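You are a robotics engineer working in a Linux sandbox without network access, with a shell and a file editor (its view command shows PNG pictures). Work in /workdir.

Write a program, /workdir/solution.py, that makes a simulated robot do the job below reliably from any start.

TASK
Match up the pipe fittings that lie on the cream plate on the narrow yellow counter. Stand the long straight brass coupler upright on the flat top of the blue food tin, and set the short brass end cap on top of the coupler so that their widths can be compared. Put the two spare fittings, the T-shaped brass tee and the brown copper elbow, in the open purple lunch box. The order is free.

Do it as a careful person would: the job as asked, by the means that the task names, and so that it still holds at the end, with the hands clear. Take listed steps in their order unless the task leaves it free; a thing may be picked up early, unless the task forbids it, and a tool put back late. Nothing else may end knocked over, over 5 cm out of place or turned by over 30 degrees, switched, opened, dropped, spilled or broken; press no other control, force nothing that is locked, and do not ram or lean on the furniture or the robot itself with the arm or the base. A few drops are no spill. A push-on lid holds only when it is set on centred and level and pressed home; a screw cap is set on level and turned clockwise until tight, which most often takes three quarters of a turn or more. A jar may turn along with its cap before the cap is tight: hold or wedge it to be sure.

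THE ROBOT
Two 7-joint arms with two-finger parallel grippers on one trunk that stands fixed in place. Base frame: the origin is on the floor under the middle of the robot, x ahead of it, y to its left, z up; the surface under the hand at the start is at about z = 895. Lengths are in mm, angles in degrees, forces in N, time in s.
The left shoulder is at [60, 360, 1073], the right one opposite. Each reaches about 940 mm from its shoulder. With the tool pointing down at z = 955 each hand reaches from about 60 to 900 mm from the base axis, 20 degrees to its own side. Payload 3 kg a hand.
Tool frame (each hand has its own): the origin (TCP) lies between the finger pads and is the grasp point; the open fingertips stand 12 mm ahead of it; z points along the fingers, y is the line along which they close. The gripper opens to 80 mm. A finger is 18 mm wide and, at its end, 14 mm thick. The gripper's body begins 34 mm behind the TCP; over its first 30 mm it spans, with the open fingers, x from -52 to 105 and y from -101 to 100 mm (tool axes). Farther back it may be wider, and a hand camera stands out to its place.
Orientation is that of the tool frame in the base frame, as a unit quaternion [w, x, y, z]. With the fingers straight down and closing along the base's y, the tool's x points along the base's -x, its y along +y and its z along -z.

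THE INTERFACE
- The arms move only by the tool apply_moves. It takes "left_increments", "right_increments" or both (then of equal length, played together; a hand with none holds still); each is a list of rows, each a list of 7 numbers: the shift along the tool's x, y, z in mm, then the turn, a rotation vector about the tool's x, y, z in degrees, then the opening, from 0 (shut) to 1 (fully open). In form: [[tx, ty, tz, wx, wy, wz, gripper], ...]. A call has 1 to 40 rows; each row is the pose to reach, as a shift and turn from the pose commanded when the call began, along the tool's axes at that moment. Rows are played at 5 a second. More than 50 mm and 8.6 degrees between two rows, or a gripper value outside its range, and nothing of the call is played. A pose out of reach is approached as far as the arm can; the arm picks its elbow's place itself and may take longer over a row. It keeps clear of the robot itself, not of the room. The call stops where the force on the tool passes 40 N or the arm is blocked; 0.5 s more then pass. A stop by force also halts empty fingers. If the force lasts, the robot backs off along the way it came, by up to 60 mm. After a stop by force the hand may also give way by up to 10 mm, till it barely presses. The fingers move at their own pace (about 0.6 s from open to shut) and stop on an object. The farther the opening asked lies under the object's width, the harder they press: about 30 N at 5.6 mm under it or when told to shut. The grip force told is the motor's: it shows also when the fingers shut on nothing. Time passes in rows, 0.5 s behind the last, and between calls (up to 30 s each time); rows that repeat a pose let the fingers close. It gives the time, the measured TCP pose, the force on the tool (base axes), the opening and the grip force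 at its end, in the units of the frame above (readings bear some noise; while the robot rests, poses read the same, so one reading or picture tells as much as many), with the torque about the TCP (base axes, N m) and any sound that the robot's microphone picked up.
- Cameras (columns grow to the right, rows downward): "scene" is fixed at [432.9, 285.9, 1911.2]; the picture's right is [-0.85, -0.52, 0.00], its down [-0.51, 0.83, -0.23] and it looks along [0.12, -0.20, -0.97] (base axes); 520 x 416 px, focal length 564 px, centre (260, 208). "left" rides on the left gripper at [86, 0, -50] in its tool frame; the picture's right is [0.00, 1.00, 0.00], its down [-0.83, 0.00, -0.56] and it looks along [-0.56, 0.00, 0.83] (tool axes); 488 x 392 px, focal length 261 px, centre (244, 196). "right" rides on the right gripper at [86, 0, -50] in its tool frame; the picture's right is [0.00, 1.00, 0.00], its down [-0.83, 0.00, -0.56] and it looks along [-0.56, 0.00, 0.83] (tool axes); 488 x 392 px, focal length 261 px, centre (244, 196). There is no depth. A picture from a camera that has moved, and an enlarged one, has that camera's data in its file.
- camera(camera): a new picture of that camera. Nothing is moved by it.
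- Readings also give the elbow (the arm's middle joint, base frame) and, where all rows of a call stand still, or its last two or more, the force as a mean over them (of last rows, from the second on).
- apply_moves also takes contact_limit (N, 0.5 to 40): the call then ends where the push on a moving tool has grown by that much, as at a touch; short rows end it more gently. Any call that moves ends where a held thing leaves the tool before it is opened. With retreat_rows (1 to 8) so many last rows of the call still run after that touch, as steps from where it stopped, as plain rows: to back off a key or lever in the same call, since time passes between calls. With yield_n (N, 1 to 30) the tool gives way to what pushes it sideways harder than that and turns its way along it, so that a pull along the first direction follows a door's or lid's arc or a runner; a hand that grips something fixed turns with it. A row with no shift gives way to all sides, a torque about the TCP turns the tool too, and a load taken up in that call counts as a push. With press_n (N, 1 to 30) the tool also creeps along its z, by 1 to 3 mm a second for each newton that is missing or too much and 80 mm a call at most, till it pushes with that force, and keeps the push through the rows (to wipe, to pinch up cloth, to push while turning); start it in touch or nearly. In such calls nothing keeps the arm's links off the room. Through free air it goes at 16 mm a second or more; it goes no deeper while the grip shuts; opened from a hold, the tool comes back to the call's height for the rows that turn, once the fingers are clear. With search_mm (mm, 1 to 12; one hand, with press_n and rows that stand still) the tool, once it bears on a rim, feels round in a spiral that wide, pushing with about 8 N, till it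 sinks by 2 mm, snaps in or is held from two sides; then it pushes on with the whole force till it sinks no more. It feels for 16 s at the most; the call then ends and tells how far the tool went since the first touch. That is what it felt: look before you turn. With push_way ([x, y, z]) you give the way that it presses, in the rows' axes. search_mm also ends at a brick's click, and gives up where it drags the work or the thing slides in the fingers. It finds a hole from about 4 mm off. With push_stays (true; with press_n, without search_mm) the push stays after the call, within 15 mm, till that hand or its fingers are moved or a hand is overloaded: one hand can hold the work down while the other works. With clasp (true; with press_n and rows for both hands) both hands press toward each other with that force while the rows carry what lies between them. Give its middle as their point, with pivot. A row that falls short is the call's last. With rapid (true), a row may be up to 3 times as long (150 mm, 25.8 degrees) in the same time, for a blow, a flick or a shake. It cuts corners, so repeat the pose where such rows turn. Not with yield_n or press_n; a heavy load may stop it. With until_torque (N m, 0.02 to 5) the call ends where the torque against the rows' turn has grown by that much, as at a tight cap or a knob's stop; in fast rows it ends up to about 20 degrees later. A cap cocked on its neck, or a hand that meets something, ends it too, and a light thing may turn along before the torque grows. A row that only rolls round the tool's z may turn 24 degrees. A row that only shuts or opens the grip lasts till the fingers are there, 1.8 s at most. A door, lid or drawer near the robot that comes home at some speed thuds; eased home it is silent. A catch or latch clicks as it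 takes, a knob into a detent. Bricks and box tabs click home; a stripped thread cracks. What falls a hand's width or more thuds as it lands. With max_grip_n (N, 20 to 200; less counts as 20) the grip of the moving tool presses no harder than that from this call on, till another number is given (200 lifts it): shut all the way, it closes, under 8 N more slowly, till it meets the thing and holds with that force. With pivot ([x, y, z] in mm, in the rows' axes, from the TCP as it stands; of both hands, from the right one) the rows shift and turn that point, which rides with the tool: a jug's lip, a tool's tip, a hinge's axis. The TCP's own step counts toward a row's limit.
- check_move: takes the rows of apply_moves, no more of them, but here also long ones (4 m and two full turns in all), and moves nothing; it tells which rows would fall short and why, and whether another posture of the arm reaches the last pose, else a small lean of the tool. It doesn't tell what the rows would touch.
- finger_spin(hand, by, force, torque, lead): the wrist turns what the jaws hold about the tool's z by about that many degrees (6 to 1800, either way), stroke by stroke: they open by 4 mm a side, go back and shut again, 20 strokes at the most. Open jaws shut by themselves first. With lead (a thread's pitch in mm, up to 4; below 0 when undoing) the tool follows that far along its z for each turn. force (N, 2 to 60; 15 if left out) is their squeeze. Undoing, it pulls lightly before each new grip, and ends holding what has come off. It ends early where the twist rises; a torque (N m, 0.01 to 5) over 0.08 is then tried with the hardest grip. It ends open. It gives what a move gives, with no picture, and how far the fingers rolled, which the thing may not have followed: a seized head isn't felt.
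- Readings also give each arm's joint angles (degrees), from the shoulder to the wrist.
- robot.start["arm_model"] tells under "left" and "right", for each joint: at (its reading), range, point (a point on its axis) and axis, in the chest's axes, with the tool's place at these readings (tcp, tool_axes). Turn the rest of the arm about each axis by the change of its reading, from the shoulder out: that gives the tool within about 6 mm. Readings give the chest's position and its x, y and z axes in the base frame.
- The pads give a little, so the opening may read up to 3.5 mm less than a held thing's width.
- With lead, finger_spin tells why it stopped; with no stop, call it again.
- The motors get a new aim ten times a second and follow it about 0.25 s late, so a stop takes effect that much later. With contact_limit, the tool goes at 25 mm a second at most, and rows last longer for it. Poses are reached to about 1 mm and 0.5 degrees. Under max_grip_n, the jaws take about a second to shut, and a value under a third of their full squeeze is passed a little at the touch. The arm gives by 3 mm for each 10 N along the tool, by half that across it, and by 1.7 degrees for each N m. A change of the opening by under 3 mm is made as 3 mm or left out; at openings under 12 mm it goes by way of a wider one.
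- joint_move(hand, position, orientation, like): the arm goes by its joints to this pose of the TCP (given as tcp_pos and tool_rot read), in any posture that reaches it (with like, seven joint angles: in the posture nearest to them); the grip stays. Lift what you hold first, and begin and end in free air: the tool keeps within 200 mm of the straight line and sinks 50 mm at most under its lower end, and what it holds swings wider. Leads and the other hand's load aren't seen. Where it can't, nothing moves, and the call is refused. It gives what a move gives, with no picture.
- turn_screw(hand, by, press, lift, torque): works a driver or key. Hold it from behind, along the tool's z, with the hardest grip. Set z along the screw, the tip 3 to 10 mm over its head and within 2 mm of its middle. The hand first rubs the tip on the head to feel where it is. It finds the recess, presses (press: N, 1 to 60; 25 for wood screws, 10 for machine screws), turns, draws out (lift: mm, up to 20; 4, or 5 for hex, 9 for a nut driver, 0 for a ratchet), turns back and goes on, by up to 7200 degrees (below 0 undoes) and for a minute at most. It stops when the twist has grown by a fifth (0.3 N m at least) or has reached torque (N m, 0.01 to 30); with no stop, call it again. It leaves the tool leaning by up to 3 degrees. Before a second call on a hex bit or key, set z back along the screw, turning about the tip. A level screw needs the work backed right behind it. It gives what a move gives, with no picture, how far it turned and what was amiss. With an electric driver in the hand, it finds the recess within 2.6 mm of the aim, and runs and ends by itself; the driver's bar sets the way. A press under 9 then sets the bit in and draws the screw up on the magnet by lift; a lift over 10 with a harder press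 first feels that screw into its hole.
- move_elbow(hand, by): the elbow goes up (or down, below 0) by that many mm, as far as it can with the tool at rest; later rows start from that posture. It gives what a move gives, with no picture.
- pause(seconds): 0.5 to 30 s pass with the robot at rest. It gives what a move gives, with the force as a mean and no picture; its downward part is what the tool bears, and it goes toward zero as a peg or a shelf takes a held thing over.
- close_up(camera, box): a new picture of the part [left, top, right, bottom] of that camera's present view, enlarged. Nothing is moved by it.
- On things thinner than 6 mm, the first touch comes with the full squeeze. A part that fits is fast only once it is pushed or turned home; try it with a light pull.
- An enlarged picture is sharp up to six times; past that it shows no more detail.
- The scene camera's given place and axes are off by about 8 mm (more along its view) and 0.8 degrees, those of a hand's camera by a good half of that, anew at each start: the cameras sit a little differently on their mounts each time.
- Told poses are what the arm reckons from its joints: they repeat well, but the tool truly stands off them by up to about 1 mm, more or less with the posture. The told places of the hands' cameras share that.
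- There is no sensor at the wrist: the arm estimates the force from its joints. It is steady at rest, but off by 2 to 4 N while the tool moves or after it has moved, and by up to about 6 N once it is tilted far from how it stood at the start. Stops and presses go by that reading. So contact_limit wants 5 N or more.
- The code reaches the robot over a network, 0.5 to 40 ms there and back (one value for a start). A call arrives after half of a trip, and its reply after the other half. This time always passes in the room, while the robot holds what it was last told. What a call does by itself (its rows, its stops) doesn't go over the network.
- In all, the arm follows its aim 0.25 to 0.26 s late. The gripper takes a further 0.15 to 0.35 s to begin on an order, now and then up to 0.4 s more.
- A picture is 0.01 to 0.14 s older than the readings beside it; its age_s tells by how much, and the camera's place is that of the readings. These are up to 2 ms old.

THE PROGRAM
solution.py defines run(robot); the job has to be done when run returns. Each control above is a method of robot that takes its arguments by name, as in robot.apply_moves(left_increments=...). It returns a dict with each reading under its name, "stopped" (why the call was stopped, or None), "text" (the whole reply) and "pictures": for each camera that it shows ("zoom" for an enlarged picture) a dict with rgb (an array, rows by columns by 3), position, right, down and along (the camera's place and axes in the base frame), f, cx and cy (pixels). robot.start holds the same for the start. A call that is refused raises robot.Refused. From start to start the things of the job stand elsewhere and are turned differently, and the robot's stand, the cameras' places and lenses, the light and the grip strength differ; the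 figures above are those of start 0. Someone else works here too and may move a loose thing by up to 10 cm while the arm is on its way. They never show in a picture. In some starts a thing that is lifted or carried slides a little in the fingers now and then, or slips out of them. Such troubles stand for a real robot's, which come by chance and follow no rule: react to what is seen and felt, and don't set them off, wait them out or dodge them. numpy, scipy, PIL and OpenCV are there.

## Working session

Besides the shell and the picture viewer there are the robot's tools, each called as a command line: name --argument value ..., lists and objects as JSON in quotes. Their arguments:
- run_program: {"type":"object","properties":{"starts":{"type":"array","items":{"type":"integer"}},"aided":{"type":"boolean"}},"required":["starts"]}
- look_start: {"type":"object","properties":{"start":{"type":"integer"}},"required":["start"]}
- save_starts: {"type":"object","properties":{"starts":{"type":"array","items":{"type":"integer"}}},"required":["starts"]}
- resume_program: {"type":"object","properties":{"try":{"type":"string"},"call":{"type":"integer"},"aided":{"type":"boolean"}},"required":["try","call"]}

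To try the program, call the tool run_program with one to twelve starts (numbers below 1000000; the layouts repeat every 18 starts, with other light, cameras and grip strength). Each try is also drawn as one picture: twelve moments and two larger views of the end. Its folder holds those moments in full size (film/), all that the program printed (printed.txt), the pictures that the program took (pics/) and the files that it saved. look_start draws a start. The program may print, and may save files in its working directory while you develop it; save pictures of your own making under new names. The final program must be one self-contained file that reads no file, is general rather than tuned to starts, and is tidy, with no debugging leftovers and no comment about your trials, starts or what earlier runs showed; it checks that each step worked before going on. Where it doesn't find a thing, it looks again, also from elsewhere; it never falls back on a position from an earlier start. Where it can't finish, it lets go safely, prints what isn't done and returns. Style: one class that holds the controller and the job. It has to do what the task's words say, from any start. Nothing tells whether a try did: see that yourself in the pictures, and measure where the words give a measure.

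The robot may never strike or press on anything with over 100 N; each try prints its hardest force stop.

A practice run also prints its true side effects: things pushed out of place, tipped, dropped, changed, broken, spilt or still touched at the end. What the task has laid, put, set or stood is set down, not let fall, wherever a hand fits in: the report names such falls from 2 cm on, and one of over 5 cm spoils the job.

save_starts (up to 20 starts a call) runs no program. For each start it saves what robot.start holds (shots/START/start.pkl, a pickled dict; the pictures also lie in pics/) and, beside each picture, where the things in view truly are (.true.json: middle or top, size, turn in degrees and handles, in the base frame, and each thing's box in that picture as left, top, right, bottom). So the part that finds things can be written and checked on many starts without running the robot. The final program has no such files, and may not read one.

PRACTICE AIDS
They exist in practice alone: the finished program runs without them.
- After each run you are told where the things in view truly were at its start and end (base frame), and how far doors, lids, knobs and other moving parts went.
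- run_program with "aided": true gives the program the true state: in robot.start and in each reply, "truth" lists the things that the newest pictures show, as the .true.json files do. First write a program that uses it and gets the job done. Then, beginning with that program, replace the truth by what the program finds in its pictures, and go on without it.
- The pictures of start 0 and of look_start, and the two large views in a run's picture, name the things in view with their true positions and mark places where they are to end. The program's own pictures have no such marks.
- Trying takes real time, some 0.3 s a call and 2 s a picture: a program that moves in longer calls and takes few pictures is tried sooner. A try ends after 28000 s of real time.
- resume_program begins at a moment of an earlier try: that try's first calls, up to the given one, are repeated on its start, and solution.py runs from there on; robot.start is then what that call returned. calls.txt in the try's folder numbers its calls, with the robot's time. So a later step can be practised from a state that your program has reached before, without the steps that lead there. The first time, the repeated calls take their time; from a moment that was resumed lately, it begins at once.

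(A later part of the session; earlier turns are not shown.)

```bash
cd /workdir; grep -v ' check ' runs/007_start0/log.txt | cut -c1-230 | sed -n 1,200p
```

```text
STEP survey
1 1.2 l 1 [ 461.3  256.2 1169.8   -0.1    0.1] op 80.0 0.0 F [0.1, 0.0, 0.1]   
2 2.4 l 3 [ 479.9  310.  1199.9    0.2   14.9] op 80.0 0.2 F [-0.1, -0.5, -0.8]   
3 3.1 r 1 [ 595.4 -125.7 1262.3    0.    -0. ] op 80.0 0.1 F [1.2, -0.1, 0.6]   
4 5.2 r 8 [ 480.  -310.4 1199.8    0.1   15.1] op 80.0 0.0 F [0.2, 1.1, 3.0]   
5 6.0 l 1 [ 479.9  309.8 1199.9   -0.4   15.1] op 80.0 0.1 F [-0.1, 0.5, -0.6]   
cal left True [ 3.4 -2.5  3.   0.9]
counter inf {1: inf, -1: inf} plate[669.8  58.4 900. ]e[-4.2  8.4] tin:None box[641.6 418.2 899. ]e[5.6 2.2]
8 6.8 r 1 [ 480.1 -310.3 1199.8    0.    14.9] op 80.0 0.0 F [0.7, 1.1, 3.0]   
cal right True [ 3.3 -0.   2.2 -0.6]
counter 790.0 {1: inf, -1: np.float64(478.60936115016307)} plate[669.8  58.4 900. ]e[-4.2  8.4] tin[ 644.3 -161.4  995. ]e[2.3 2.6] box[641.6 418.2 899. ]e[5.6 2.2]
11 10.1 r 13 [ 629.3   58.6 1089.1   -0.2   12.2] op 80.0 0.0 F [1.3, 0.7, 2.9]   
13   SEE plate[678.1  50.8 900. ]e[4.1 0.8] elbow[714.8  20.6 908.8]t0e[ 3.8  0.6 -0.2] coupler[718.1  91.3 920.9]t1e[ 3.1  1.3 -0.1] cap[638.   90.  907.6]t1e[ 3.  -0.  -1.4] tee[651.4  22.  909.9]t1e[ 3.4  0.  -1.1] | cou0.92 co
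STEP coupler
WAY coupler right None 0.4s
18 13.6 r 5 [717.8  91.  965.2  31.1  12.1] op 35.2 0.1 F [-0.4, 2.0, 2.9]   
19   SEE coupler[715.3  89.1 920.6]t1e[ 0.3 -0.9 -0.4] | cou0.02
22 14.4 r 1 [714.4  89.3 966.5  30.5  12.2] op 35.2 0.0 F [1.4, 0.6, 1.2]   
23   SEE coupler[715.4  89.6 921.2]t0e[ 0.4 -0.4  0.2] | cou0.02
26 15.2 r 1 [714.2  87.8 966.2  30.5  11.6] op 35.2 0.0 F [1.1, 0.6, 1.6]   
27 17.4 r 8 [714.   89.7 930.6  30.6  12.1] op 35.2 0.1 F [0.0, 1.1, 3.8] 8  
28   SEE coupler[715.2  89.6 920.9]t0e[ 0.2 -0.4 -0.1] | cou0.03
29 18.5 r 1 [714.2  89.5 930.7  30.6  12.1] op 23.8 29.5 F [1.3, 1.1, 3.3]   
30 19.4 r 2 [714.6  89.5 950.5  30.6  12.1] op 23.8 30.2 F [0.1, -0.3, 1.6]   
31   SEE LOAD coupler[715.3  89.6 940.5]t2e[ 0.3 -0.4 -0.5] [ 1.5 -0.3  9.9] | cou0.05 cou0.56 cou0.27 cou0.35 cou0.27 cou0.35
32 20.8 r 3 [ 714.5   88.6 1050.7   30.6   12. ] op 23.8 29.8 F [2.2, 1.1, 1.5]   
33 23.3 r 10 [ 619.8 -161.  1090.1    0.3   11.6] op 23.8 30.6 F [1.7, -1.0, 0.3]   
35   SEE tin[ 643.5 -164.1  995. ]e[ 1.5 -0.1] LOAD coupler[ 620.4 -161.1 1079.9]t2e[-0.6 -0.1 -0.1]T1 [ 1.4 -0.2 10.2] | cou0.05 cou0.54 cou0.30 cou0.60 cou0.29 cou0.60
37 24.5 r 2 [ 643.9 -164.1 1039.9   -0.2   10.4] op 23.8 29.5 F [1.0, 1.6, 2.0]   
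39   SEE tin[ 642.7 -164.1  995. ]e[ 0.7 -0.1] LOAD coupler[ 644.4 -164.1 1030.1]t1e[ 0.4 -0.1  0.1]T2 [ 1.3 -0.   9.8] | cou0.05 cou0.56 cou0.28 cou0.34 cou0.28 cou0.33
41 25.6 r 1 [ 642.3 -163.8 1040.5   -0.1    9.9] op 23.8 30.1 F [0.9, 1.6, 1.8]   
42 28.2 r 12 [ 642.1 -164.  1026.4   -0.2    9.8] op 23.8 30.1 F [-0.2, 1.3, 3.2] 6 stopped in row 10 (right hand): the force on the tool changed by as much as was asked; the commanded pose now  
43 29.3 r 1 [ 642.  -164.  1026.4   -0.2    9.8] op 34.8 0.1 F [0.0, 1.4, 2.9]   
44 30.4 r 3 [ 642.  -164.2 1061.2   -0.2    9.8] op 34.8 0.0 F [1.2, 1.8, 0.0]   
45 31.4 r 2 [ 617.8 -163.7 1095.6    0.3   12.2] op 34.8 0.0 F [1.3, 2.8, 1.4]   
47   SEE tin[ 642.7 -164.1  995. ]e[ 0.7 -0.1] coupler[ 641.4 -164.1 1016.2]t0e[-0.6 -0.1  0.2] | cou0.14
STEP cap
48 34.0 r 9 [612.8  89.2 988.3   0.1  11.8] op 34.8 0.0 F [0.2, -0.6, 1.8]   
50   SEE cap[636.8  90.3 907.9]t1e[ 1.8  0.3 -1.1] | cap0.06
121 40.5 r 3 [ 612.2   88.7 1090.4   -0.2   11.6] op 34.8 0.0 F [0.8, 0.4, 1.3]   
122 43.8 r 14 [ 481.6 -310.4 1199.2    0.5   15.2] op 34.8 0.1 F [0.9, 1.5, 2.9]   
FAIL cap it lies where the hands cannot take it
STEP cap
123 49.6 r 15 [612.8  89.9 987.2  -0.2  11.9] op 34.8 0.0 F [2.4, 0.5, 2.4]   
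125   SEE cap[636.5  89.6 907.5]t1e[ 1.5 -0.4 -1.5] | cap0.07
196 56.2 r 3 [ 613.3   89.2 1089.7   -0.2   11.9] op 34.8 0.0 F [0.9, 0.5, 2.1]   
197 59.6 r 14 [ 480.  -310.2 1199.4   -0.1   14.9] op 34.8 0.0 F [0.6, 0.4, 2.3]   
FAIL cap it lies where the hands cannot take it
STEP tee
198 64.7 l 13 [626.5  21.9 990.8   0.2  11.9] op 80.0 0.0 F [0.7, 1.7, -0.6]   
200   SEE plate[676.   48.4 900. ]e[ 2.  -1.6] elbow[713.8  20.2 908.9]t0e[ 2.8  0.2 -0.1] tee[650.5  22.9 910.3]t1e[ 2.5  0.9 -0.7] | tee0.07 elb0.03
WAY tee left [657.5  32.5 900. ] 0.5s
213 67.0 l 5 [651.1  22.7 955.8  -1.5 -11.8] op 51.0 0.0 F [0.9, 0.2, -1.5]   
214   SEE tee[649.5  22.4 911. ]t1e[ 1.5  0.4 -0. ] | tee0.07
217 67.9 l 1 [650.6  23.  955.3  -1.4 -12.1] op 51.0 0.0 F [1.2, 0.4, -1.4]   
218 69.8 l 7 [651.1  21.6 920.1  -1.5 -12.2] op 51.0 0.0 F [0.6, 0.2, -0.2] 8  
219   SEE tee[649.6  22.3 910.7]t1e[ 1.6  0.3 -0.3] | tee0.10
220 71.5 l 1 [651.2  21.6 920.6  -1.5 -12.2] op 40.6 29.6 F [1.0, 0.3, -0.8]   
222 72.2 l 1 [650.7  21.8 930.2  -1.4 -12.2] op 40.6 29.6 F [1.6, 0.8, -3.4]   
223 73.0 l 1 [658.4  31.9 931.7  -0.9 -11.1] op 40.6 29.7 F [0.9, 0.2, -2.6]   
224 73.7 l 1 [659.6  33.1 926.8  -1.5 -11.2] op 40.6 30.2 F [1.4, -0.1, -1.6]   
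225   SEE LOAD tee[658.2  32.9 917. ]t1e[ 2.2  0.9 -0. ]T1 [-0.6 -0.2  9.9] | tee0.14 tee0.16
227 74.5 l 1 [658.9  32.7 927.5  -1.  -11.2] op 40.6 30.0 F [1.5, 0.1, -2.0]   
228 76.0 l 8 [659.2  32.8 921.3  -0.9 -11.5] op 40.6 29.8 F [0.9, 0.0, 0.3] 6 stopped in row 5 (left hand): the force on the tool changed by as much as was asked; the commanded pose now li 
229 77.1 l 1 [659.2  32.8 921.2  -0.9 -11.5] op 51.6 0.0 F [0.7, 0.0, 0.3]   
230 78.2 l 3 [658.8  32.3 956.   -0.9 -11.5] op 51.6 0.2 F [2.2, 0.2, -3.0]   
231 79.8 l 5 [633.2  33.5 990.4   0.2  11.9] op 51.6 0.1 F [1.2, -0.2, -1.7]   
233   SEE plate[675.3  53.5 900. ]e[1.3 3.5] elbow[713.8  19.7 909.2]t1e[ 2.8 -0.3  0.2] tee[658.3  32.9 910.7]t1e[ 2.3  0.9 -0.3] | tee0.09 elb0.03
STEP tee
WAY tee left None 0.1s
238 81.3 l 3 [657.4  32.4 951.8  -1.    0.2] op 51.6 0.0 F [0.0, 0.5, -0.9]   
239   SEE elbow[713.8  19.7 909.2]t1e[ 2.8 -0.3  0.2] tee[658.   32.3 911. ]t0e[2.  0.3 0. ] | tee0.08 elb0.02
242 82.1 l 1 [658.8  32.1 950.9  -0.9  -0.2] op 51.6 0.0 F [0.1, 0.3, -1.1]   
243 84.0 l 7 [657.8  32.8 915.9  -1.3  -0. ] op 51.6 0.0 F [1.0, 0.2, 0.2] 8  
244   SEE tee[657.6  32.6 911.5]t0e[1.6 0.6 0.5] | tee0.08 elbinf
245 85.2 l 1 [657.7  32.8 915.8  -1.3  -0.1] op 40.8 29.7 F [0.9, 0.2, 0.2]   
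246 86.1 l 2 [657.4  32.6 936.   -1.3  -0. ] op 40.8 29.9 F [1.3, 0.6, -4.0]   
247   SEE LOAD tee[656.9  32.7 932.2]t1e[0.9 0.7 1.2] [0.5 0.1 3.8] | tee0.08 tee0.08 elbinf
248 87.1 l 2 [657.7  31.9 985.3  -1.3  -0.1] op 40.8 29.8 F [1.7, 1.7, -3.7]   
249 90.3 l 13 [617.2 418.7 993.8  -0.2  11.9] op 40.8 30.1 F [0.6, -0.2, -1.9]   
251   SEE box[638.5 417.6 899. ]e[2.5 1.6] LOAD tee[617.5 418.9 990. ]t10e[0.5 0.9 1. ]T12 [0.5 0.2 3.8] | tee0.10 tee0.10
253 91.4 l 2 [606.5 416.3 994.   -0.1   2.4] op 40.8 30.4 F [2.1, 1.5, -1.7]   
255   SEE box[639.7 417.7 899. ]e[3.7 1.7] LOAD tee[606.3 416.6 990.2]t1e[0.3 0.6 1.2]T2 [0.3 0.3 3.8] | tee0.17 tee0.18
257 92.3 l 1 [608.2 416.2 993.6  -0.1   2.5] op 40.8 30.3 F [1.3, 1.1, -2.0]   
258 95.6 l 14 [608.2 416.2 928.6   0.3   1.8] op 40.8 30.1 F [0.9, -0.1, -0.3] 7  
259 98.0 l 12 [608.  416.4 916.2   0.1   1.9] op 40.8 29.6 F [1.4, 0.1, -0.3] 6 stopped in row 9 (left hand): the force on the tool changed by as much as was asked; the commanded pose now li 
260 99.1 l 1 [608.  416.4 916.2   0.1   1.9] op 51.8 0.1 F [1.6, 0.2, -0.3]   
261 100.2 l 3 [607.3 416.2 951.3   0.1   1.9] op 51.8 0.1 F [0.9, 0.6, -2.5]   
262 101.2 l 2 [582.8 417.4 989.5  -0.1  12.3] op 51.8 0.1 F [1.2, 0.0, -1.2]   
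264   SEE box[639.1 417.2 899. ]e[3.1 1.2] tee[608.1 416.5 909.6]t1e[ 2.1  1.5 -1.4] | tee0.16
STEP elbow
265 104.5 l 13 [689.   20.2 988.    0.1  11.7] op 51.8 0.0 F [0.4, 1.2, -0.9]   
267   SEE elbow[713.4  20.3 908.7]t1e[ 2.4  0.3 -0.3] | elb0.06
324 110.2 l 3 [ 688.4   19.1 1089.6   -0.    11.8] op 51.8 0.2 F [1.1, -0.7, -1.7]   
325 113.1 l 12 [ 480.3  309.8 1200.7   -0.2   15.1] op 51.8 0.2 F [1.8, 0.0, -1.6]   
FAIL elbow it lies where the hands cannot take it
STEP elbow
326 117.6 l 13 [689.4  21.3 989.6   0.1  11.9] op 51.8 0.0 F [0.6, 0.8, -1.4]   
328   SEE plate[676.6  51.8 900. ]e[2.6 1.8] elbow[713.3  20.  908.8]t1e[ 2.3  0.  -0.2] | elb0.05
WAY elbow left [685.5  40.5 900. ] 0.5s
343 119.8 l 2 [697.9  10.1 955.6  -0.5  12.2] op 28.8 0.1 F [1.2, 1.6, -0.3]   
344   SEE elbow[713.6  20.7 909.2]t1e[2.6 0.7 0.2] | elb0.03
347 120.7 l 1 [698.7  12.  956.    0.   12. ] op 28.8 0.0 F [0.9, 1.0, -1.0]   
348 122.6 l 7 [698.5  10.5 921.2   0.1  11.8] op 28.8 0.0 F [0.7, 0.0, -1.5] 8  
349   SEE elbow[713.6  20.7 909.2]t1e[2.6 0.7 0.2] | elb0.06
350 123.9 l 1 [698.5  10.6 921.1   0.1  11.8] op 17.2 30.0 F [0.7, 0.2, -1.6]   
352 124.6 l 1 [698.3  10.5 933.8   0.   11.9] op 17.2 30.1 F [1.4, -0.1, -1.4]   
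353 125.5 l 2 [670.7  31.4 935.1  -0.5  11.4] op 17.2 30.8 F [2.7, -0.7, -2.3]   
354 126.3 l 1 [670.1  30.7 926.7  -0.5  11.4] op 17.2 30.0 F [1.7, 0.6, -0.9]   
355   SEE LOAD elbow[685.2  40.3 914.9]t2e[ 2.2  0.3 -0.1]T1 [-12.4   9.8  14.5] | elb0.04 elb0.33
357 127.1 l 1 [670.5  30.7 926.9  -0.9   8.9] op 17.2 30.3 F [1.3, 0.4, -1.9]   
358 128.8 l 7 [671.4  30.5 922.5  -0.4   9.4] op 17.2 30.3 F [1.1, 0.6, -0.6] 6 stopped in row 6 (left hand): the force on the tool changed by as much as was asked; the commanded pose now li 
359 129.7 l 1 [671.2  30.7 922.3  -0.3   9.1] op 28.2 0.0 F [0.9, 0.4, -0.4]   
360 130.8 l 3 [671.3  31.5 957.7  -0.3   8.7] op 28.2 0.0 F [1.1, 0.1, -2.0]   
361 131.8 l 2 [661.2  40.2 988.6   0.1  12.2] op 28.2 0.1 F [0.2, 0.3, -3.0]   
363   SEE elbow[686.6  40.9 908.8]t1e[ 2.6  0.9 -0.2] | elb0.06
STEP elbow
WAY elbow left None 0.1s
368 133.0 l 2 [693.2  40.4 952.3  -0.6  -0.2] op 47.2 0.1 F [0.1, 0.2, -1.1]   
369 133.7 l 1 [693.3  40.4 948.5  -0.5  -0. ] op 47.2 0.2 F [1.5, -0.7, -0.6]   
370   SEE elbow[685.9  40.7 909. ]t1e[1.9 0.7 0. ] | elb0.05
373 134.6 l 1 [693.3  40.4 948.6  -1.1  -0. ] op 47.2 0.0 F [1.2, -0.3, -0.8]   
374 136.7 l 7 [693.1  40.8 914.3  -0.7   0.3] op 47.2 0.1 F [1.1, -0.4, -1.3] 8  
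375   SEE elbow[685.7  40.9 909.9]t1e[1.7 0.9 0.9] | elb0.03
376 137.9 l 1 [693.5  41.5 914.5  -0.7   0.3] op 36.5 29.8 F [1.2, -0.6, -1.3]   
377 138.8 l 2 [693.3  41.4 933.9  -0.7   0.2] op 36.5 29.8 F [1.8, 0.0, -3.0]   
378   SEE LOAD elbow[685.3  42.  929.4]t1e[1.3 1.  1.4] [8.  0.5 4.5] | elb0.03 elb0.03
379 139.9 l 2 [693.4  41.6 984.4  -0.7   0. ] op 36.5 29.6 F [0.3, 0.0, -1.8]   
380 143.0 l 13 [614.2 417.5 994.6   0.1  12.1] op 36.5 29.9 F [1.1, -1.0, -1.7]   
382   SEE box[638.8 417.4 899. ]e[2.8 1.4] tee[607.6 417.4 909.6]t0e[ 1.6  2.4 -1.4] LOAD elbow[607.3 417.9 987.2]t13e[0.3 0.9 1.2]T14 [8.3 0.4 5.8] | elb0.06 elb0.06 tee0.03
384 144.2 l 2 [670.6 417.8 994.1  -0.2   0. ] op 36.5 30.2 F [0.2, -0.4, -2.6]   
386   SEE LOAD elbow[662.4 418.  988.5]t1e[0.4 1.  0.5]T1 [8.2 0.1 5.6] | elb0.08 elb0.08
387 146.1 l 2 [614.8 416.2 994.4  -0.2  11.6] op 36.5 30.5 F [-0.1, 0.5, -1.4]   
389   SEE box[639.1 417.  899. ]e[3.1 1. ] tee[607.8 417.  909.7]t0e[ 1.8  2.  -1.3] LOAD elbow[608.  416.4 987.1]t12e[0.  1.4 1.1]T13 [8.1 0.2 5.8] | elb0.07 elb0.07 tee0.02
391 147.9 l 2 [671.2 418.3 993.7   0.2   0.3] op 36.5 29.5 F [-0.1, 1.0, -1.7]   
393   SEE LOAD elbow[663.2 418.5 988. ]t1e[0.2 1.5 1. ]T2 [8.  0.2 5.6] | elb0.08 elb0.09
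394 149.0 l 2 [613.4 417.  994.    0.1  11.6] op 36.5 30.0 F [1.9, -0.3, -0.8]   
396   SEE box[639.2 417.4 899. ]e[3.2 1.4] tee[607.1 417.1 909.8]t0e[ 1.1  2.1 -1.2] LOAD elbow[606.2 417.5 986.9]t13e[0.2 0.5 0.9]T13 [8.5 0.5 5.5] | elb0.06 elb0.06 tee0.03
398 150.2 l 2 [671.8 417.8 994.7   0.1  -1.1] op 36.5 30.1 F [0.2, 0.9, -1.9]   
400   SEE LOAD elbow[664.  417.9 988.9]t2e[-0.   0.9  0.9] [7.7 0.1 5.9] | elb0.09 elb0.09
401 151.2 l 2 [614.7 417.9 993.3  -0.3  12.1] op 36.5 30.6 F [1.5, 0.9, -1.7]   
403   SEE box[638.7 417.9 899. ]e[2.7 1.9] tee[607.7 417.1 910. ]t0e[ 1.7  2.1 -1. ] LOAD elbow[607.8 418.1 986.6]t13e[-0.2  1.1  0.6]T14 [8.1 0.2 5.1] | elb0.07 elb0.07 tee0.03
405 152.5 l 2 [670.6 417.8 992.9   0.1  -0.8] op 36.5 29.8 F [0.9, 1.5, -2.0]   
407   SEE LOAD elbow[662.6 418.5 986.8]t2e[0.6 1.5 0.8]T1 [7.9 0.7 6.2] | elb0.12 elb0.11
408 153.7 l 2 [613.3 418.7 994.8   0.1  11.9] op 36.5 30.2 F [0.8, -0.2, -0.7]   
410   SEE box[639.5 417.1 899. ]e[3.5 1.1] tee[608.  416.9 909.9]t0e[ 2.   1.9 -1.1] LOAD elbow[606.7 418.8 987.5]t13e[-0.3  0.8  1.5]T13 [8.  0.  5.8] | elb0.06 elb0.07 tee0.03
412 155.6 l 2 [671.  418.6 993.5   0.   -0.6] op 36.5 29.9 F [1.3, -0.8, -1.8]   
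414   SEE LOAD elbow[663.3 418.9 987.9]t2e[0.3 0.9 0.9]T1 [7.6 0.3 5.7] | elb0.09 elb0.11
415 156.7 l 2 [614.5 416.7 993.7   0.   11.7] op 36.5 30.0 F [1.6, -0.4, -0.6]   
417   SEE box[639.1 417.6 899. ]e[3.1 1.6] tee[607.  417.5 909.7]t0e[ 1.   2.5 -1.3] LOAD elbow[607.8 417.4 986.6]t13e[-0.2  1.4  0.6]T13 [8.  0.7 5.6] | elb0.07 elb0.08 tee0.03
419 158.0 l 2 [671.2 417.3 994.1   0.   -1.3] op 36.5 29.5 F [0.6, 1.0, -1.9]   
421   SEE LOAD elbow[663.4 417.6 988.3]t2e[0.4 0.6 0.3] [7.7 0.3 6. ] | elb0.10 elb0.10
422 159.8 l 2 [614.7 417.2 993.   -0.1  11.7] op 36.5 29.8 F [0.9, 1.4, -0.8]   
424   SEE box[639.3 417.4 899. ]e[3.3 1.4] tee[607.8 416.9 909.7]t0e[ 1.8  1.9 -1.3] LOAD elbow[608.3 417.2 985.5]t13e[0.3 1.2 0.5]T13 [7.8 0.  6.1] | elb0.07 elb0.08 tee0.03
426 160.9 l 2 [671.4 417.9 994.9  -0.1  -1.1] op 36.5 30.1 F [-0.6, 1.4, -0.9]   
428   SEE LOAD elbow[663.9 418.1 989.4]t3e[-0.1  1.1  1.4] [7.3 0.2 5.7] | elb0.12 elb0.73
429 162.2 l 2 [614.7 417.8 993.9  -0.1  11.9] op 36.5 29.4 F [1.5, -0.5, -0.7]   
431   SEE box[639.  417.3 899. ]e[3.  1.3] tee[607.8 416.9 909.7]t0e[ 1.8  1.9 -1.3] LOAD elbow[608.5 417.9 983.8]t14e[0.5 0.9 0.8]T16 [8.1 0.1 8.6] | elb0.09 elb0.10 tee0.02
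433 163.8 l 4 [671.1 418.1 995.9  -0.   -2.2] op 36.5 30.2 F [0.9, 1.0, -1.1]   
435   SEE LOAD elbow[662.9 418.7 987.8]t1e[0.9 0.7 0.8]T1 [7.9 0.6 8.4] | elb0.13 elb0.14
436 165.3 l 4 [613.8 417.5 994.9   0.1  11.8] op 36.5 29.8 F [0.9, 0.2, -2.8]   
438   SEE box[639.1 417.7 899. ]e[3.1 1.7] tee[607.9 417.  910. ]t0e[ 1.9  2.  -1. ] LOAD elbow[607.6 417.4 985.5]t16e[0.6 1.4 0.5]T16 [ 8. -0.  8.] | elb0.11 elb0.12 tee0.02
440 166.8 l 4 [671.6 418.2 995.9  -0.   -3.9] op 36.5 29.7 F [0.3, 0.3, -2.1]   
442   SEE LOAD elbow[663.1 418.5 987.6]t2e[0.1 1.5 0.6] [7.9 0.3 8.8] | elb0.19 elb0.20
443 168.3 l 4 [614.6 418.1 993.5   0.   11.9] op 36.5 30.1 F [2.8, 0.0, -0.8]   
445   SEE box[639.1 417.4 899. ]e[3.1 1.4] tee[607.4 416.8 909.9]t0e[ 1.4  1.8 -1.1] LOAD elbow[608.5 417.9 982.5]t16e[0.5 0.9 0.5]T18 [ 8.3 -0.2  9.5] | elb0.12 elb0.12 tee0.03
447 169.8 l 4 [671.2 417.8 997.2  -0.   -3.8] op 36.5 30.7 F [0.4, 0.2, -1.3]   
449   SEE LOAD elbow[662.1 418.  988.5]t2e[0.1 1.  1.5]T2 [8.5 0.2 9.3] | elb0.18 elb0.19
450 171.3 l 4 [614.5 418.4 994.   -0.1  11.8] op 36.5 29.9 F [1.9, -0.5, -2.0]   
452   SEE box[639.3 417.8 899. ]e[3.3 1.8] tee[607.7 417.1 909.8]t0e[ 1.7  2.1 -1.2] LOAD elbow[608.  418.4 983.6]t16e[-0.   0.4  0.6]T18 [8.5 0.  8.9] | elb0.11 elb0.12 tee0.02
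FAIL elbow it does not come to rest where it should
454 173.1 l 5 [637.9 537.3 968.5   0.5  -3.7] op 36.5 30.0 F [0.5, -0.8, -2.3]   
455 174.4 l 3 [638.8 537.5 918.6   0.   -4.4] op 36.5 30.1 F [0.0, -0.5, -1.2]   
456   SEE LOAD elbow[630.2 537.6 909.2]t0e[0.2 0.6 0.2]T2 [ 7.9  0.1 10. ] | elb0.12 elb0.13
458 175.2 l 1 [637.9 536.5 918.4  -0.4  -4.4] op 36.5 30.0 F [1.4, -0.2, -1.2]   
459 176.6 l 7 [638.1 536.5 913.9  -0.4  -4.6] op 36.5 29.4 F [1.5, -0.3, -0.7] 6 stopped in row 5 (left hand): the force on the tool changed by as much as was asked; the commanded pose now li 
460 177.8 l 1 [638.1 536.6 913.9  -0.4  -4.6] op 47.5 0.1 F [1.5, -0.3, -0.7]   
461 178.9 l 3 [637.7 536.7 948.8  -0.4  -4.6] op 47.5 0.1 F [0.9, 0.2, -2.1]   
STEP elbow
462 180.4 l 4 [604.2 537.2 984.1  -0.1  12.3] op 47.5 0.0 F [1.1, 0.0, -1.1]   
464   SEE box[632.8 418.8 899. ]e[-3.2  2.8] elbow[629.9 537.4 903.9]t1e[ 0.9  1.4 -0.1] | elb0.04
WAY elbow left None 0.1s
469 184.9 l 17 [628.2 529.3 944.4 -89.    0.4] op 41.5 0.1 F [0.7, 0.9, -2.4]  stopped in row 17 (left hand): the force on the tool passed its limit at 40 N (the readings are from after the 
FAIL elbow the arm was stopped: stopped in row 17 (left hand): the force on the tool passed its limit at 40 N (the readings are from after the stop); the commanded pose is now the measured one
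STEP coupler
470 186.6 l 5 [ 628.6  529.1 1090.   -88.9    0.6] op 41.5 0.0 F [0.9, 0.1, -1.4]   
471 190.9 l 18 [ 479.5  310.5 1198.7   -0.1   15.2] op 41.5 0.0 F [1.1, 0.8, -1.4]   
472 193.1 r 8 [ 616.7 -163.9 1095.7   -0.    12.3] op 34.8 0.1 F [1.0, 0.6, 2.8]   
474   SEE tin[ 643.3 -163.5  995. ]e[1.3 0.5] coupler[ 642.1 -163.5 1016.3]t0e[0.1 0.5 0.3] | cou0.14
STEP tee
475 194.0 r 1 [ 616.7 -163.9 1095.6   -0.    12.3] op 34.8 0.1 F [1.2, 0.6, 2.8]   
476 196.2 r 8 [ 480.1 -310.2 1200.    -0.1   14.9] op 34.8 0.0 F [-0.1, 0.5, 3.7]   
477 198.3 l 8 [582.  417.2 991.3   0.   11.9] op 41.5 0.1 F [0.9, 0.0, -0.1]   
479   SEE box[639.8 416.9 899. ]e[3.8 0.9] tee[608.2 417.2 909.2]t1e[ 2.2  2.2 -1.8] | tee0.15
STEP parking
480 199.6 l 3 [ 582.6  416.9 1089.4    0.    12. ] op 41.5 0.1 F [0.6, 0.7, -1.6]   
481 201.3 l 6 [ 479.9  309.6 1199.3    0.2   14.9] op 41.5 0.1 F [0.1, 1.1, -0.7]   
STEP parking
```

View /workdir/runs/007_start0/film.png

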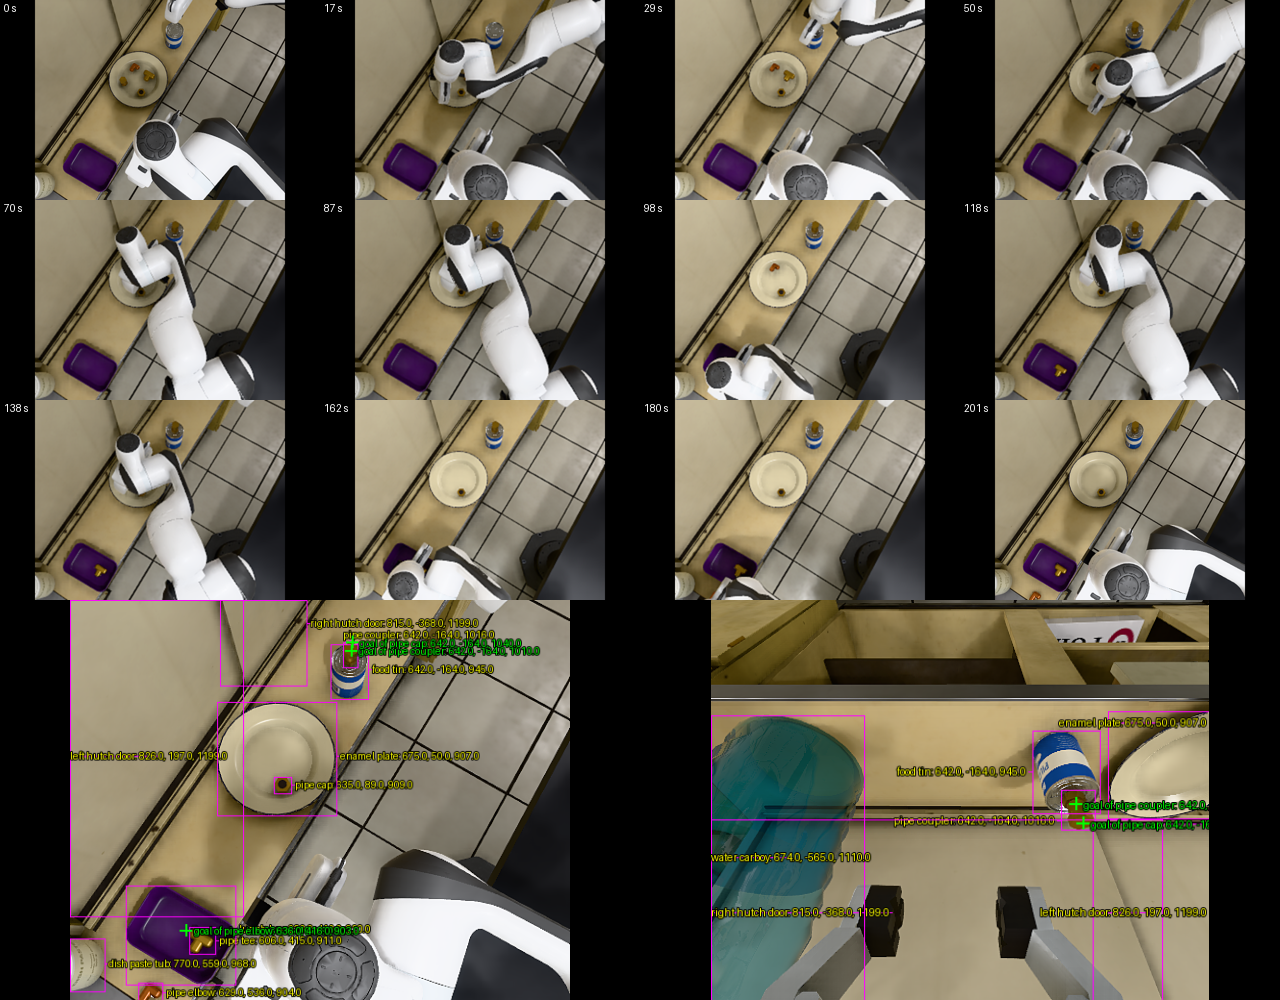

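```bash
cd /workdir; ls runs/007_start0/pics | head -20; ls runs; ls exp; grep -v ' check ' runs/007_start3/log.txt | cut -c1-200 | grep -n -A40 'STEP elbow' | head -90
```

```text
000_left.json
000_left.png
000_right.json
000_right.png
000_scene.json
000_scene.png
007_left.json
007_left.png
008_left.json
008_left.png
010_right.json
010_right.png
011_right.json
011_right.png
013_right.json
013_right.png
014_zoom.json
014_zoom.png
021_zoom.json
021_zoom.png
002_start15
003_start0
003_start1
003_start2
003_start3
003_start4
003_start5
004_start3
005_start9
006_start10
006_start11
006_start12
006_start13
006_start14
006_start15
006_start16
006_start17
006_start6
006_start7
006_start8
006_start9
007_start0
007_start3
base.py
cals.pkl
col.py
col2.py
dbg1.py
dbg2.py
dbg3.py
fitall.py
fitcal.py
fitpad.py
fitpad2.py
fitshape.py
grid.py
offline.py
plan.py
rail.py
tinbox.py
vis.py
101:STEP elbow
102-267 112.9 l 10 [739.3 -81.  988.8  -0.1  11.9] op 51.9 0.1 F [1.9, 0.5, -1.7]   
103-269   SEE elbow[763.9 -78.9 908.8]t1e[ 2.9  2.1 -0.2] | elb0.06
104-WAY elbow left [723.5 -65.5 900. ] 0.7s
105-286 115.2 l 2 [748.  -88.  954.3  -1.3  17.9] op 28.9 0.0 F [0.1, -0.7, -0.8]   
106-287   SEE elbow[764.7 -78.9 909.6]t1e[3.7 2.1 0.6] | elb0.02
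107-290 116.1 l 1 [748.9 -88.2 954.2  -0.8  18.5] op 28.9 0.0 F [0.5, -0.5, -0.9]   
108-291 118.0 l 7 [749.5 -88.8 927.8  -0.9  17.9] op 28.8 0.1 F [1.3, -0.1, 1.6] 8 stopped in row 7 (left hand): the force on the tool changed by as much as was asked; the commanded pose now li 
109-292 119.2 l 2 [749.5 -88.4 928.   -0.4  17.9] op 28.9 0.2 F [0.5, 0.1, 1.3] 8 stopped in row 2 (left hand): the force on the tool changed by as much as was asked; the commanded pose now li 
110-293 120.3 l 3 [748.6 -88.3 962.4  -0.4  17.9] op 28.9 0.0 F [1.8, 0.6, -1.2]   
111-FAIL elbow the fingers did not come round it
112:STEP elbow
113-294 121.1 l 1 [739.3 -80.1 988.7  -0.4  11.9] op 28.9 0.0 F [1.1, -1.5, -1.4]   
114-296   SEE elbow[764.7 -77.8 908.9]t1e[ 3.7  2.2 -0.1] | elb0.05
115-WAY elbow left [723.5 -65.5 900. ] 0.7s
116-313 123.3 l 2 [749.9 -85.6 953.9  -0.6  17.6] op 28.9 0.1 F [1.1, 0.2, 0.0]   
117-314   SEE elbow[764.6 -78.5 909.5]t1e[3.6 1.5 0.5] | elb0.02
118-317 124.2 l 1 [749.3 -88.4 954.5  -0.1  18.2] op 28.9 0.0 F [1.0, 0.7, -0.1]   
119-318 126.5 l 8 [749.3 -89.1 927.7  -0.   18.2] op 28.8 0.0 F [0.8, 0.6, 0.2] 8 stopped in row 8 (left hand): the force on the tool changed by as much as was asked; the commanded pose now li 
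120-319 127.7 l 2 [749.1 -88.3 927.8  -0.1  18.2] op 28.8 0.1 F [0.9, -1.0, 0.2] 8 stopped in row 2 (left hand): the force on the tool changed by as much as was asked; the commanded pose now li 
121-320 128.8 l 3 [749.1 -88.1 962.5   0.4  18.1] op 28.9 0.0 F [1.4, 0.2, -0.6]   
122-FAIL elbow the fingers did not come round it
123:STEP elbow
124-321 129.8 l 1 [739.5 -78.8 988.7  -0.1  12. ] op 28.9 0.1 F [1.0, -0.3, -1.1]   
125-323   SEE plate[724.7 -44.9 900. ]e[0.7 5.1] elbow[764.2 -77.9 908.9]t1e[ 3.2  2.1 -0.1] | elb0.06
126-WAY elbow left [725.5 -62.5 900. ] 0.7s
127-336 131.9 l 2 [746.7 -87.2 958.1  -1.   12.1] op 28.9 0.1 F [1.0, 1.1, -1.2]   
128-337 132.7 l 1 [748.8 -87.  957.3  -0.9  12.2] op 28.9 0.1 F [1.4, 0.9, -1.1]   
129-338   SEE elbow[764.7 -78.3 909.1]t1e[3.7 1.7 0.1] | elb0.04
130-FAIL elbow no way to take it
131:STEP elbow
132-395 140.9 l 5 [ 716.1  -87.4 1090.2   -1.1   12.1] op 28.9 0.0 F [1.4, -0.5, -1.1]   
133-396 144.5 l 15 [ 478.8  308.7 1201.5    0.2   14.8] op 28.9 0.1 F [1.7, 0.0, -0.5]   
134-397 145.2 l 1 [ 480.1  310.4 1200.6   -0.2   14.8] op 28.9 0.2 F [1.4, -0.4, -0.1]   
135-FAIL elbow it lies where the hands cannot take it
136-STEP coupler
137-398 148.9 r 9 [ 714.4 -265.4 1095.2   -0.    11.9] op 38.9 0.1 F [0.2, -1.1, 0.1]   
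138-400   SEE tin[ 739.4 -265.3  995. ]e[0.4 0.7] coupler[ 739.2 -265.5 1017. ]t0e[-0.8  0.5  1. ] | cou0.09
139-STEP tee
140-401 149.9 r 1 [ 714.2 -265.7 1095.5   -0.2   12. ] op 38.9 0.2 F [-0.1, -1.4, -0.5]   
141-402 152.2 r 9 [ 479.9 -310.4 1200.8    0.1   14.8] op 38.9 0.0 F [-0.8, -0.7, -2.9]   
142-403 154.8 l 10 [665.5 201.  990.4   0.3  12.5] op 28.9 0.2 F [1.1, 0.8, 0.0]   
143-405   SEE box[694.9 223.  899. ]e[4.9 1. ] tee[688.8 200.1 909. ]t1e[ 3.8  1.1 -1. ] | tee0.12
144-STEP parking
145-406 156.1 l 3 [ 665.3  200.8 1091.     0.1   12.1] op 28.9 0.0 F [2.5, 0.6, -1.7]   
146-407 158.3 l 8 [ 479.8  310.  1199.6   -0.1   15.1] op 28.9 0.1 F [0.8, -0.8, -1.1]   
147-STEP parking
```

```bash
cd /workdir; grep -v ' check ' runs/007_start3/log.txt | cut -c1-200 | grep -E 'SEE|cal|counter|WAY|FAIL|stopped' | head -50; cat exp/plan.py; cat exp/offline.py
```

```text
cal left True [ 3.4  1.4 -8.1  1.6]
counter inf {1: inf, -1: inf} plate:None tin:None box[687.5 222.9 899. ]e[-2.5  0.9]
cal right True [0.9 0.9 3.8 0.5]
counter 833.0 {1: inf, -1: np.float64(579.6580491174464)} plate[719.3 -52.6 900. ]e[-4.7 -2.6] tin[ 739.2 -263.4  995. ]e[0.2 2.6] box[687.5 222.9 899. ]e[-2.5  0.9]
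13   SEE plate[726.2 -49.5 900. ]e[2.2 0.5] elbow[761.6 -79.2 908.9]t0e[ 0.6  0.8 -0.1] tee[698.6 -77.6 910.5]t0e[ 0.6  0.4 -0.5] cap[685.5  -9.8 908. ]t0e[ 0.5  0.2 -1. ] coupler[765.1  -9.  921.1]t0
WAY coupler right None 0.5s
19   SEE coupler[764.4 -10.2 921.9]t0e[-0.6 -0.2  0.9] | cou0.03
24   SEE coupler[764.4  -9.9 921.6]t0e[-0.6  0.1  0.6] | cou0.04
27   SEE LOAD coupler[763.8  -9.7 941.1]t1e[-1.2  0.3  1.1]T1 [ 0.4  0.5 10.5] | cou0.03 cou0.03 cou0.32 cou0.33 cou0.32 cou0.33
31   SEE tin[ 739.4 -265.4  995. ]e[0.4 0.6] LOAD coupler[ 716.3 -263.1 1080. ]t7e[-0.7 -0.1  1. ]T6 [ 0.3 -0.  10.5] | cou0.04 cou0.04 cou0.31 cou0.32 cou0.31 cou0.32
35   SEE tin[ 739.3 -265.6  995. ]e[0.3 0.4] LOAD coupler[ 738.9 -264.7 1029.7]t1e[-1.1  0.3  0.7]T1 [ 0.1  0.4 10.6] | cou0.03 cou0.03 cou0.31 cou0.33 cou0.31 cou0.33
38 27.4 r 11 [ 738.6 -266.1 1027.4    0.     5.4] op 23.9 22.6 F [-0.6, -1.8, 0.0] 6 stopped in row 10 (right hand): the force on the tool changed by as much as was asked; the commanded pose now  
43   SEE tin[ 739.1 -265.8  995. ]e[0.1 0.2] coupler[ 739.  -265.6 1017.1]t0e[-1.   0.4  1.1] | cou0.10
46   SEE cap[685.8  -9.9 908. ]t1e[ 0.8  0.1 -1. ] | cap0.10
WAY cap right [684.5 -33.5 900. ] 0.5s
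62   SEE cap[685.3 -10.6 907.7]t0e[ 0.3 -0.6 -1.3] | cap0.08
FAIL cap no way to take it
FAIL cap it lies where the hands cannot take it
124   SEE cap[685.9  -9.9 908.1]t1e[ 0.9  0.1 -0.9] | cap0.10
WAY cap right [684.5 -33.5 900. ] 0.5s
140   SEE cap[685.3 -10.4 907.8]t0e[ 0.3 -0.4 -1.2] | cap0.09
FAIL cap no way to take it
FAIL cap it lies where the hands cannot take it
201   SEE plate[728.4 -49.7 900. ]e[4.4 0.3] elbow[765.1 -80.8 909. ]t1e[ 4.1 -0.8  0. ] tee[701.8 -77.2 910.6]t1e[ 3.8  0.8 -0.4] | tee0.08 elb0.01
WAY tee left [710.5 -64.5 900. ] 0.6s
215   SEE elbow[765.1 -80.8 909. ]t1e[ 4.1 -0.8  0. ] tee[701.2 -76.9 910.6]t1e[ 3.2  1.1 -0.4] | tee0.08 elb0.02
220   SEE elbow[763.1 -81.  910.1]t1e[ 2.1 -1.   1.1] tee[700.8 -77.5 911.4]t1e[2.8 0.5 0.4] | tee0.05 elb0.02
226   SEE elbow[763.1 -81.  910.1]t1e[2.1 0.  1.1] LOAD tee[712.  -63.8 918.7]t1e[3.  1.2 0.7]T1 [ 0.9  0.3 12.3] | tee0.05 tee0.05 elb0.04
229 84.4 l 8 [709.2 -65.4 923.8  -1.3   7.5] op 40.6 22.3 F [0.5, 0.1, -0.2] 6 stopped in row 7 (left hand): the force on the tool changed by as much as was asked; the commanded pose now li 
234   SEE plate[727.8 -49.4 900. ]e[3.8 0.6] elbow[764.1 -80.5 909. ]t1e[ 3.1  0.5 -0. ] tee[710.6 -63.7 910.4]t1e[ 3.6  1.3 -0.6] | tee0.09 elb0.02
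WAY tee left None 0.1s
240   SEE elbow[764.1 -80.5 909. ]t1e[ 3.1  0.5 -0. ] tee[710.3 -64.2 910.4]t0e[ 3.3  0.8 -0.6] | tee0.10 elb0.01
245   SEE elbow[763.8 -81.  909.5]t1e[2.8 0.  0.5] tee[710.2 -64.2 911.1]t1e[3.2 0.8 0.1] | tee0.08 elb0.04
248   SEE LOAD tee[709.6 -64.3 931.3]t2e[2.6 0.7 0.3] [0.5 0.3 4. ] | tee0.07 tee0.07 elbinf
253   SEE box[694.3 222.9 899. ]e[4.3 0.9] LOAD tee[662.4 222.8 989.7]t10e[1.4 0.8 1.7]T12 [ 0.9 -0.   4.2] | tee0.08 tee0.09
257   SEE box[694.1 223.5 899. ]e[4.1 1.5] LOAD tee[686.2 200.2 990.6]t1e[2.2 1.2 0.6]T2 [1.1 0.5 4. ] | tee0.11 tee0.11
261 107.0 l 11 [687.6 199.5 914.5   0.2   1.7] op 40.9 22.1 F [1.6, 0.7, -0.2] 6 stopped in row 10 (left hand): the force on the tool changed by as much as was asked; the commanded pose now l 
266   SEE box[694.3 223.1 899. ]e[4.3 1.1] tee[688.9 200.2 909.1]t1e[ 3.9  1.2 -0.9] | tee0.11
269   SEE elbow[763.9 -78.9 908.8]t1e[ 2.9  2.1 -0.2] | elb0.06
WAY elbow left [723.5 -65.5 900. ] 0.7s
287   SEE elbow[764.7 -78.9 909.6]t1e[3.7 2.1 0.6] | elb0.02
291 118.0 l 7 [749.5 -88.8 927.8  -0.9  17.9] op 28.8 0.1 F [1.3, -0.1, 1.6] 8 stopped in row 7 (left hand): the force on the tool changed by as much as was asked; the commanded pose now li 
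292 119.2 l 2 [749.5 -88.4 928.   -0.4  17.9] op 28.9 0.2 F [0.5, 0.1, 1.3] 8 stopped in row 2 (left hand): the force on the tool changed by as much as was asked; the commanded pose now li 
FAIL elbow the fingers did not come round it
296   SEE elbow[764.7 -77.8 908.9]t1e[ 3.7  2.2 -0.1] | elb0.05
WAY elbow left [723.5 -65.5 900. ] 0.7s
314   SEE elbow[764.6 -78.5 909.5]t1e[3.6 1.5 0.5] | elb0.02
318 126.5 l 8 [749.3 -89.1 927.7  -0.   18.2] op 28.8 0.0 F [0.8, 0.6, 0.2] 8 stopped in row 8 (left hand): the force on the tool changed by as much as was asked; the commanded pose now li 
319 127.7 l 2 [749.1 -88.3 927.8  -0.1  18.2] op 28.8 0.1 F [0.9, -1.0, 0.2] 8 stopped in row 2 (left hand): the force on the tool changed by as much as was asked; the commanded pose now li 
FAIL elbow the fingers did not come round it
from offline import *
def world(px,py,tin,box):
    j=J.FittingsJob(Fake(pickle.load(open('/workdir/shots/0/start.pkl','rb'))))
    j.park=lambda h:None
    j.plate.pos=np.array([px,py,900.]); j.back=px+106; j.tin.pos=np.array([px+tin[0],py+tin[1],995.]); j.box.pos=np.array([px+box[0],py+box[1],899.]); j.box.yaw=box[2]
    for n,o in (('coupler',(41,40,21)),('cap',(-39,40,8.2)),('tee',(-26,-28,11)),('elbow',(37,-30,9))):
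        p=j.things[n]; p.pos=np.array([px,py,900.])+o; p.rot=np.eye(3)
    return j
def sim(j):
  for p in j.pieces:
    h='left' if p.base=='box' else 'right'
    for k in range(3):
        t0=time.time(); d=j.plan_grasp(h,p,j.goal(p)); 
        hh,st=j.choose_way(h,p); t1=time.time()-t0
        print(p.name,'direct',d and (np.r_[d.pose[:3]-p.pos,d.pose[3:]],d.opening,round(d.cost,1)),'stop',st and (hh,st.places[0]-p.pos,np.degrees(np.arctan2(*(st.rot@p.rot.T)[1::-1,0])).round()),round(t1,1))
        if not st: break
        p.rot=st.rot; p.pos=st.places[0]+j.rest_height(p,st.rot)*J.Z; p.shifted=True
    g=j.goal(p); gr=j.plan_grasp(h,p,g); ax=J.tool_axes(gr.pose)
    r=j.release_options(h,J.Record(piece=p,width=gr.opening-11,pos=(p.pos-gr.pose[:3])@ax,rot=ax.T@p.rot),g,j.relief(without=p))[0]
    a2=J.tool_axes(r.pose); p.pos=r.pose[:3]+a2@ax.T@(p.pos-gr.pose[:3]); p.rot=a2@ax.T@p.rot
    print('    release',r.pose,round(r.cost,1),j.is_done(p))
if __name__=='__main__':
    sim(world(674,50,(-32,-214),(-38,366,93))); print(); sim(world(724,-50,(69,-171),(30,230,-17)))
import sys,pickle,time,numpy as np,cv2
sys.path.insert(0,'/workdir')
import job as J
from scipy.spatial.transform import Rotation as Rot
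np.set_printoptions(suppress=True,precision=1,linewidth=200)
N={'coupler':'pipe coupler','cap':'pipe cap','tee':'pipe tee','elbow':'pipe elbow','tin':'food tin','box':'lunch box','plate':'enamel plate'}
class Fake:
    class Refused(Exception): pass
    def __init__(s,start): s.start=start
    def camera(s,camera): return {'pictures':{camera:s.pic}}
    def close_up(s,camera,box): return {'pictures':{'zoom':s.pic}}
    def check_move(s,**k): return {'text':'ok'}
def load(j,o):
    j.robot.pic=o['pic']; h=o['cam']; p,R=o['pose']; q=Rot.from_matrix(R).as_quat()
    j.reading=dict(j.reading); j.reading[h+'_tcp_pos']=p; j.reading[h+'_tool_rot']=[q[3],*q[:3]]; j.reading[h+'_opening']=o['op']
    return j.look(h)
def err(t,T):
    c=np.array(T[N[t.name]]['centre']); e=t.pos-c
    if t.name in('tin','plate'): return np.r_[e[:2],0]
    if t.name=='box': return np.r_[e[:2],(t.yaw-T[N[t.name]]['yaw']+90)%180-90]
    per=60 if t.name in('cap','coupler') else 360
    yaw=np.degrees(np.arctan2(t.rot[1,0],t.rot[0,0]))
    return np.r_[e,(yaw-T[N[t.name]]['yaw']+per/2)%per-per/2,np.degrees(np.arccos(np.clip(t.rot[2,2],-1,1)))-T[N[t.name]]['tilt']]
if __name__=='__main__':
  S={}; tm={}; miss={}
  for s in map(int,sys.argv[1:]):
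    out=pickle.load(open(f'/workdir/runs/006_start{s}/out.pkl','rb')); j=J.FittingsJob(Fake(pickle.load(open(f'/workdir/shots/{s}/start.pkl','rb'))))
    cal=set(); mis=[]
    m0=j.fit
    def mf(*a,**k):
        r=m0(*a,**k); mis.append((a[1].name,round(float(r.misfit),2))); return r
    j.fit=mf
    for k,o in enumerate(out[:-1]):
        T=o['truth']; h=o['cam']; tag=o['tag']; mis.clear()
        if tag in('fl','fr'): continue
        v=load(j,o)
        if h not in cal:
            if j.calibrate(h): cal.add(h)
            else: print(s,'nocal')
            v=load(j,o)
        held=o['held'] if tag!='left' else None
        if held and not j.load:
            pc=[p for p in j.pieces if N[p.name]==held][0]; p,R=o['pose']
            if pc.pos is None or np.linalg.norm(pc.pos-T[held]['centre'])>6: pc.pos=np.array(T[held]['centre']); pc.rot=J.turn(J.Z,T[held]['yaw'])
            j.load=J.Record(hand=h,piece=pc,pos=(pc.pos-p)@R,rot=R.T@pc.rot); hs=j.possible_holds()
            if not hs: print(s,k,'no holds',o['op'])
            else: j.load.pos,j.load.rot=hs[0]
        if j.load and not held:
            pc=j.load.piece; j.load=None; pc.pos=pc.pos*0+np.array(T[N[pc.name]]['centre'])+[1.5,-1,1]
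        if j.load: j.follow_load()
        t0=time.time()
        if tag in('survey','overfull'):
            seen=j.find_holders(v); j.back=T['enamel plate']['centre'][0]+106
        else:
            j.mark_metal(v); seen=[]
            if j.load:
                j.find_load(v); e=err(j.load.piece,T); b=min(m for n,m in mis); S.setdefault((j.load.piece.name,'held '+tag),[]).append(np.r_[e,min(b,9)*100])
                mis.clear()
            seen=j.find_pieces(v)
            for p in j.pieces:
                if p not in seen and p.pos is not None and not(j.load and j.load.piece is p) and j.shown(v,np.vstack(j.solids(p)))>.9: miss.setdefault((p.name,tag),[]).append(f'{s}:{[m for n,m in mis if n==p.name][:1]}')
        tm.setdefault(tag,[]).append(time.time()-t0)
        for t in seen:
            e=err(t,T); m=[m for n,m in mis if n==t.name]
            S.setdefault((t.name,tag),[]).append(np.r_[e,min(m)*100] if m else e)
            if np.abs(e[:3]).max()>5: print(s,k,tag,t.name,'ERR',e,m[:4])
  for k in sorted(S):
    a=np.array(S[k]); print(k,len(a),'mean',a.mean(0),'max',np.abs(a).max(0))
  for k in miss: print('missed',k,*miss[k])
  print({k:round(float(np.mean(v)),2) for k,v in tm.items()})
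```

```bash
cd /workdir; ls runs/007_start3/pics | head -20; python3 mz.py pics/z.png 2 $(ls runs/007_start3/pics/0{0[1-9],1[01]}_{left,right}.png 2>/dev/null | head -4); cat mz.py
```

```text
000_left.json
000_left.png
000_right.json
000_right.png
000_scene.json
000_scene.png
007_left.json
007_left.png
008_left.json
008_left.png
010_right.json
010_right.png
011_right.json
011_right.png
013_right.json
013_right.png
014_zoom.json
014_zoom.png
021_zoom.json
021_zoom.png
import sys,cv2,numpy as np,glob
out=sys.argv[1]; cols=int(sys.argv[2]); fs=sys.argv[3:]
ims=[]
for f in fs:
    im=cv2.imread(f); im=cv2.resize(im,(488,392)) if im.shape[:2]!=(392,488) else im
    cv2.putText(im,f.split('/')[-1][:-4],(5,20),0,0.6,(0,255,255),2); ims.append(im)
while len(ims)%cols: ims.append(ims[0]*0)
cv2.imwrite(out,np.vstack([np.hstack(ims[k:k+cols]) for k in range(0,len(ims),cols)]))
```

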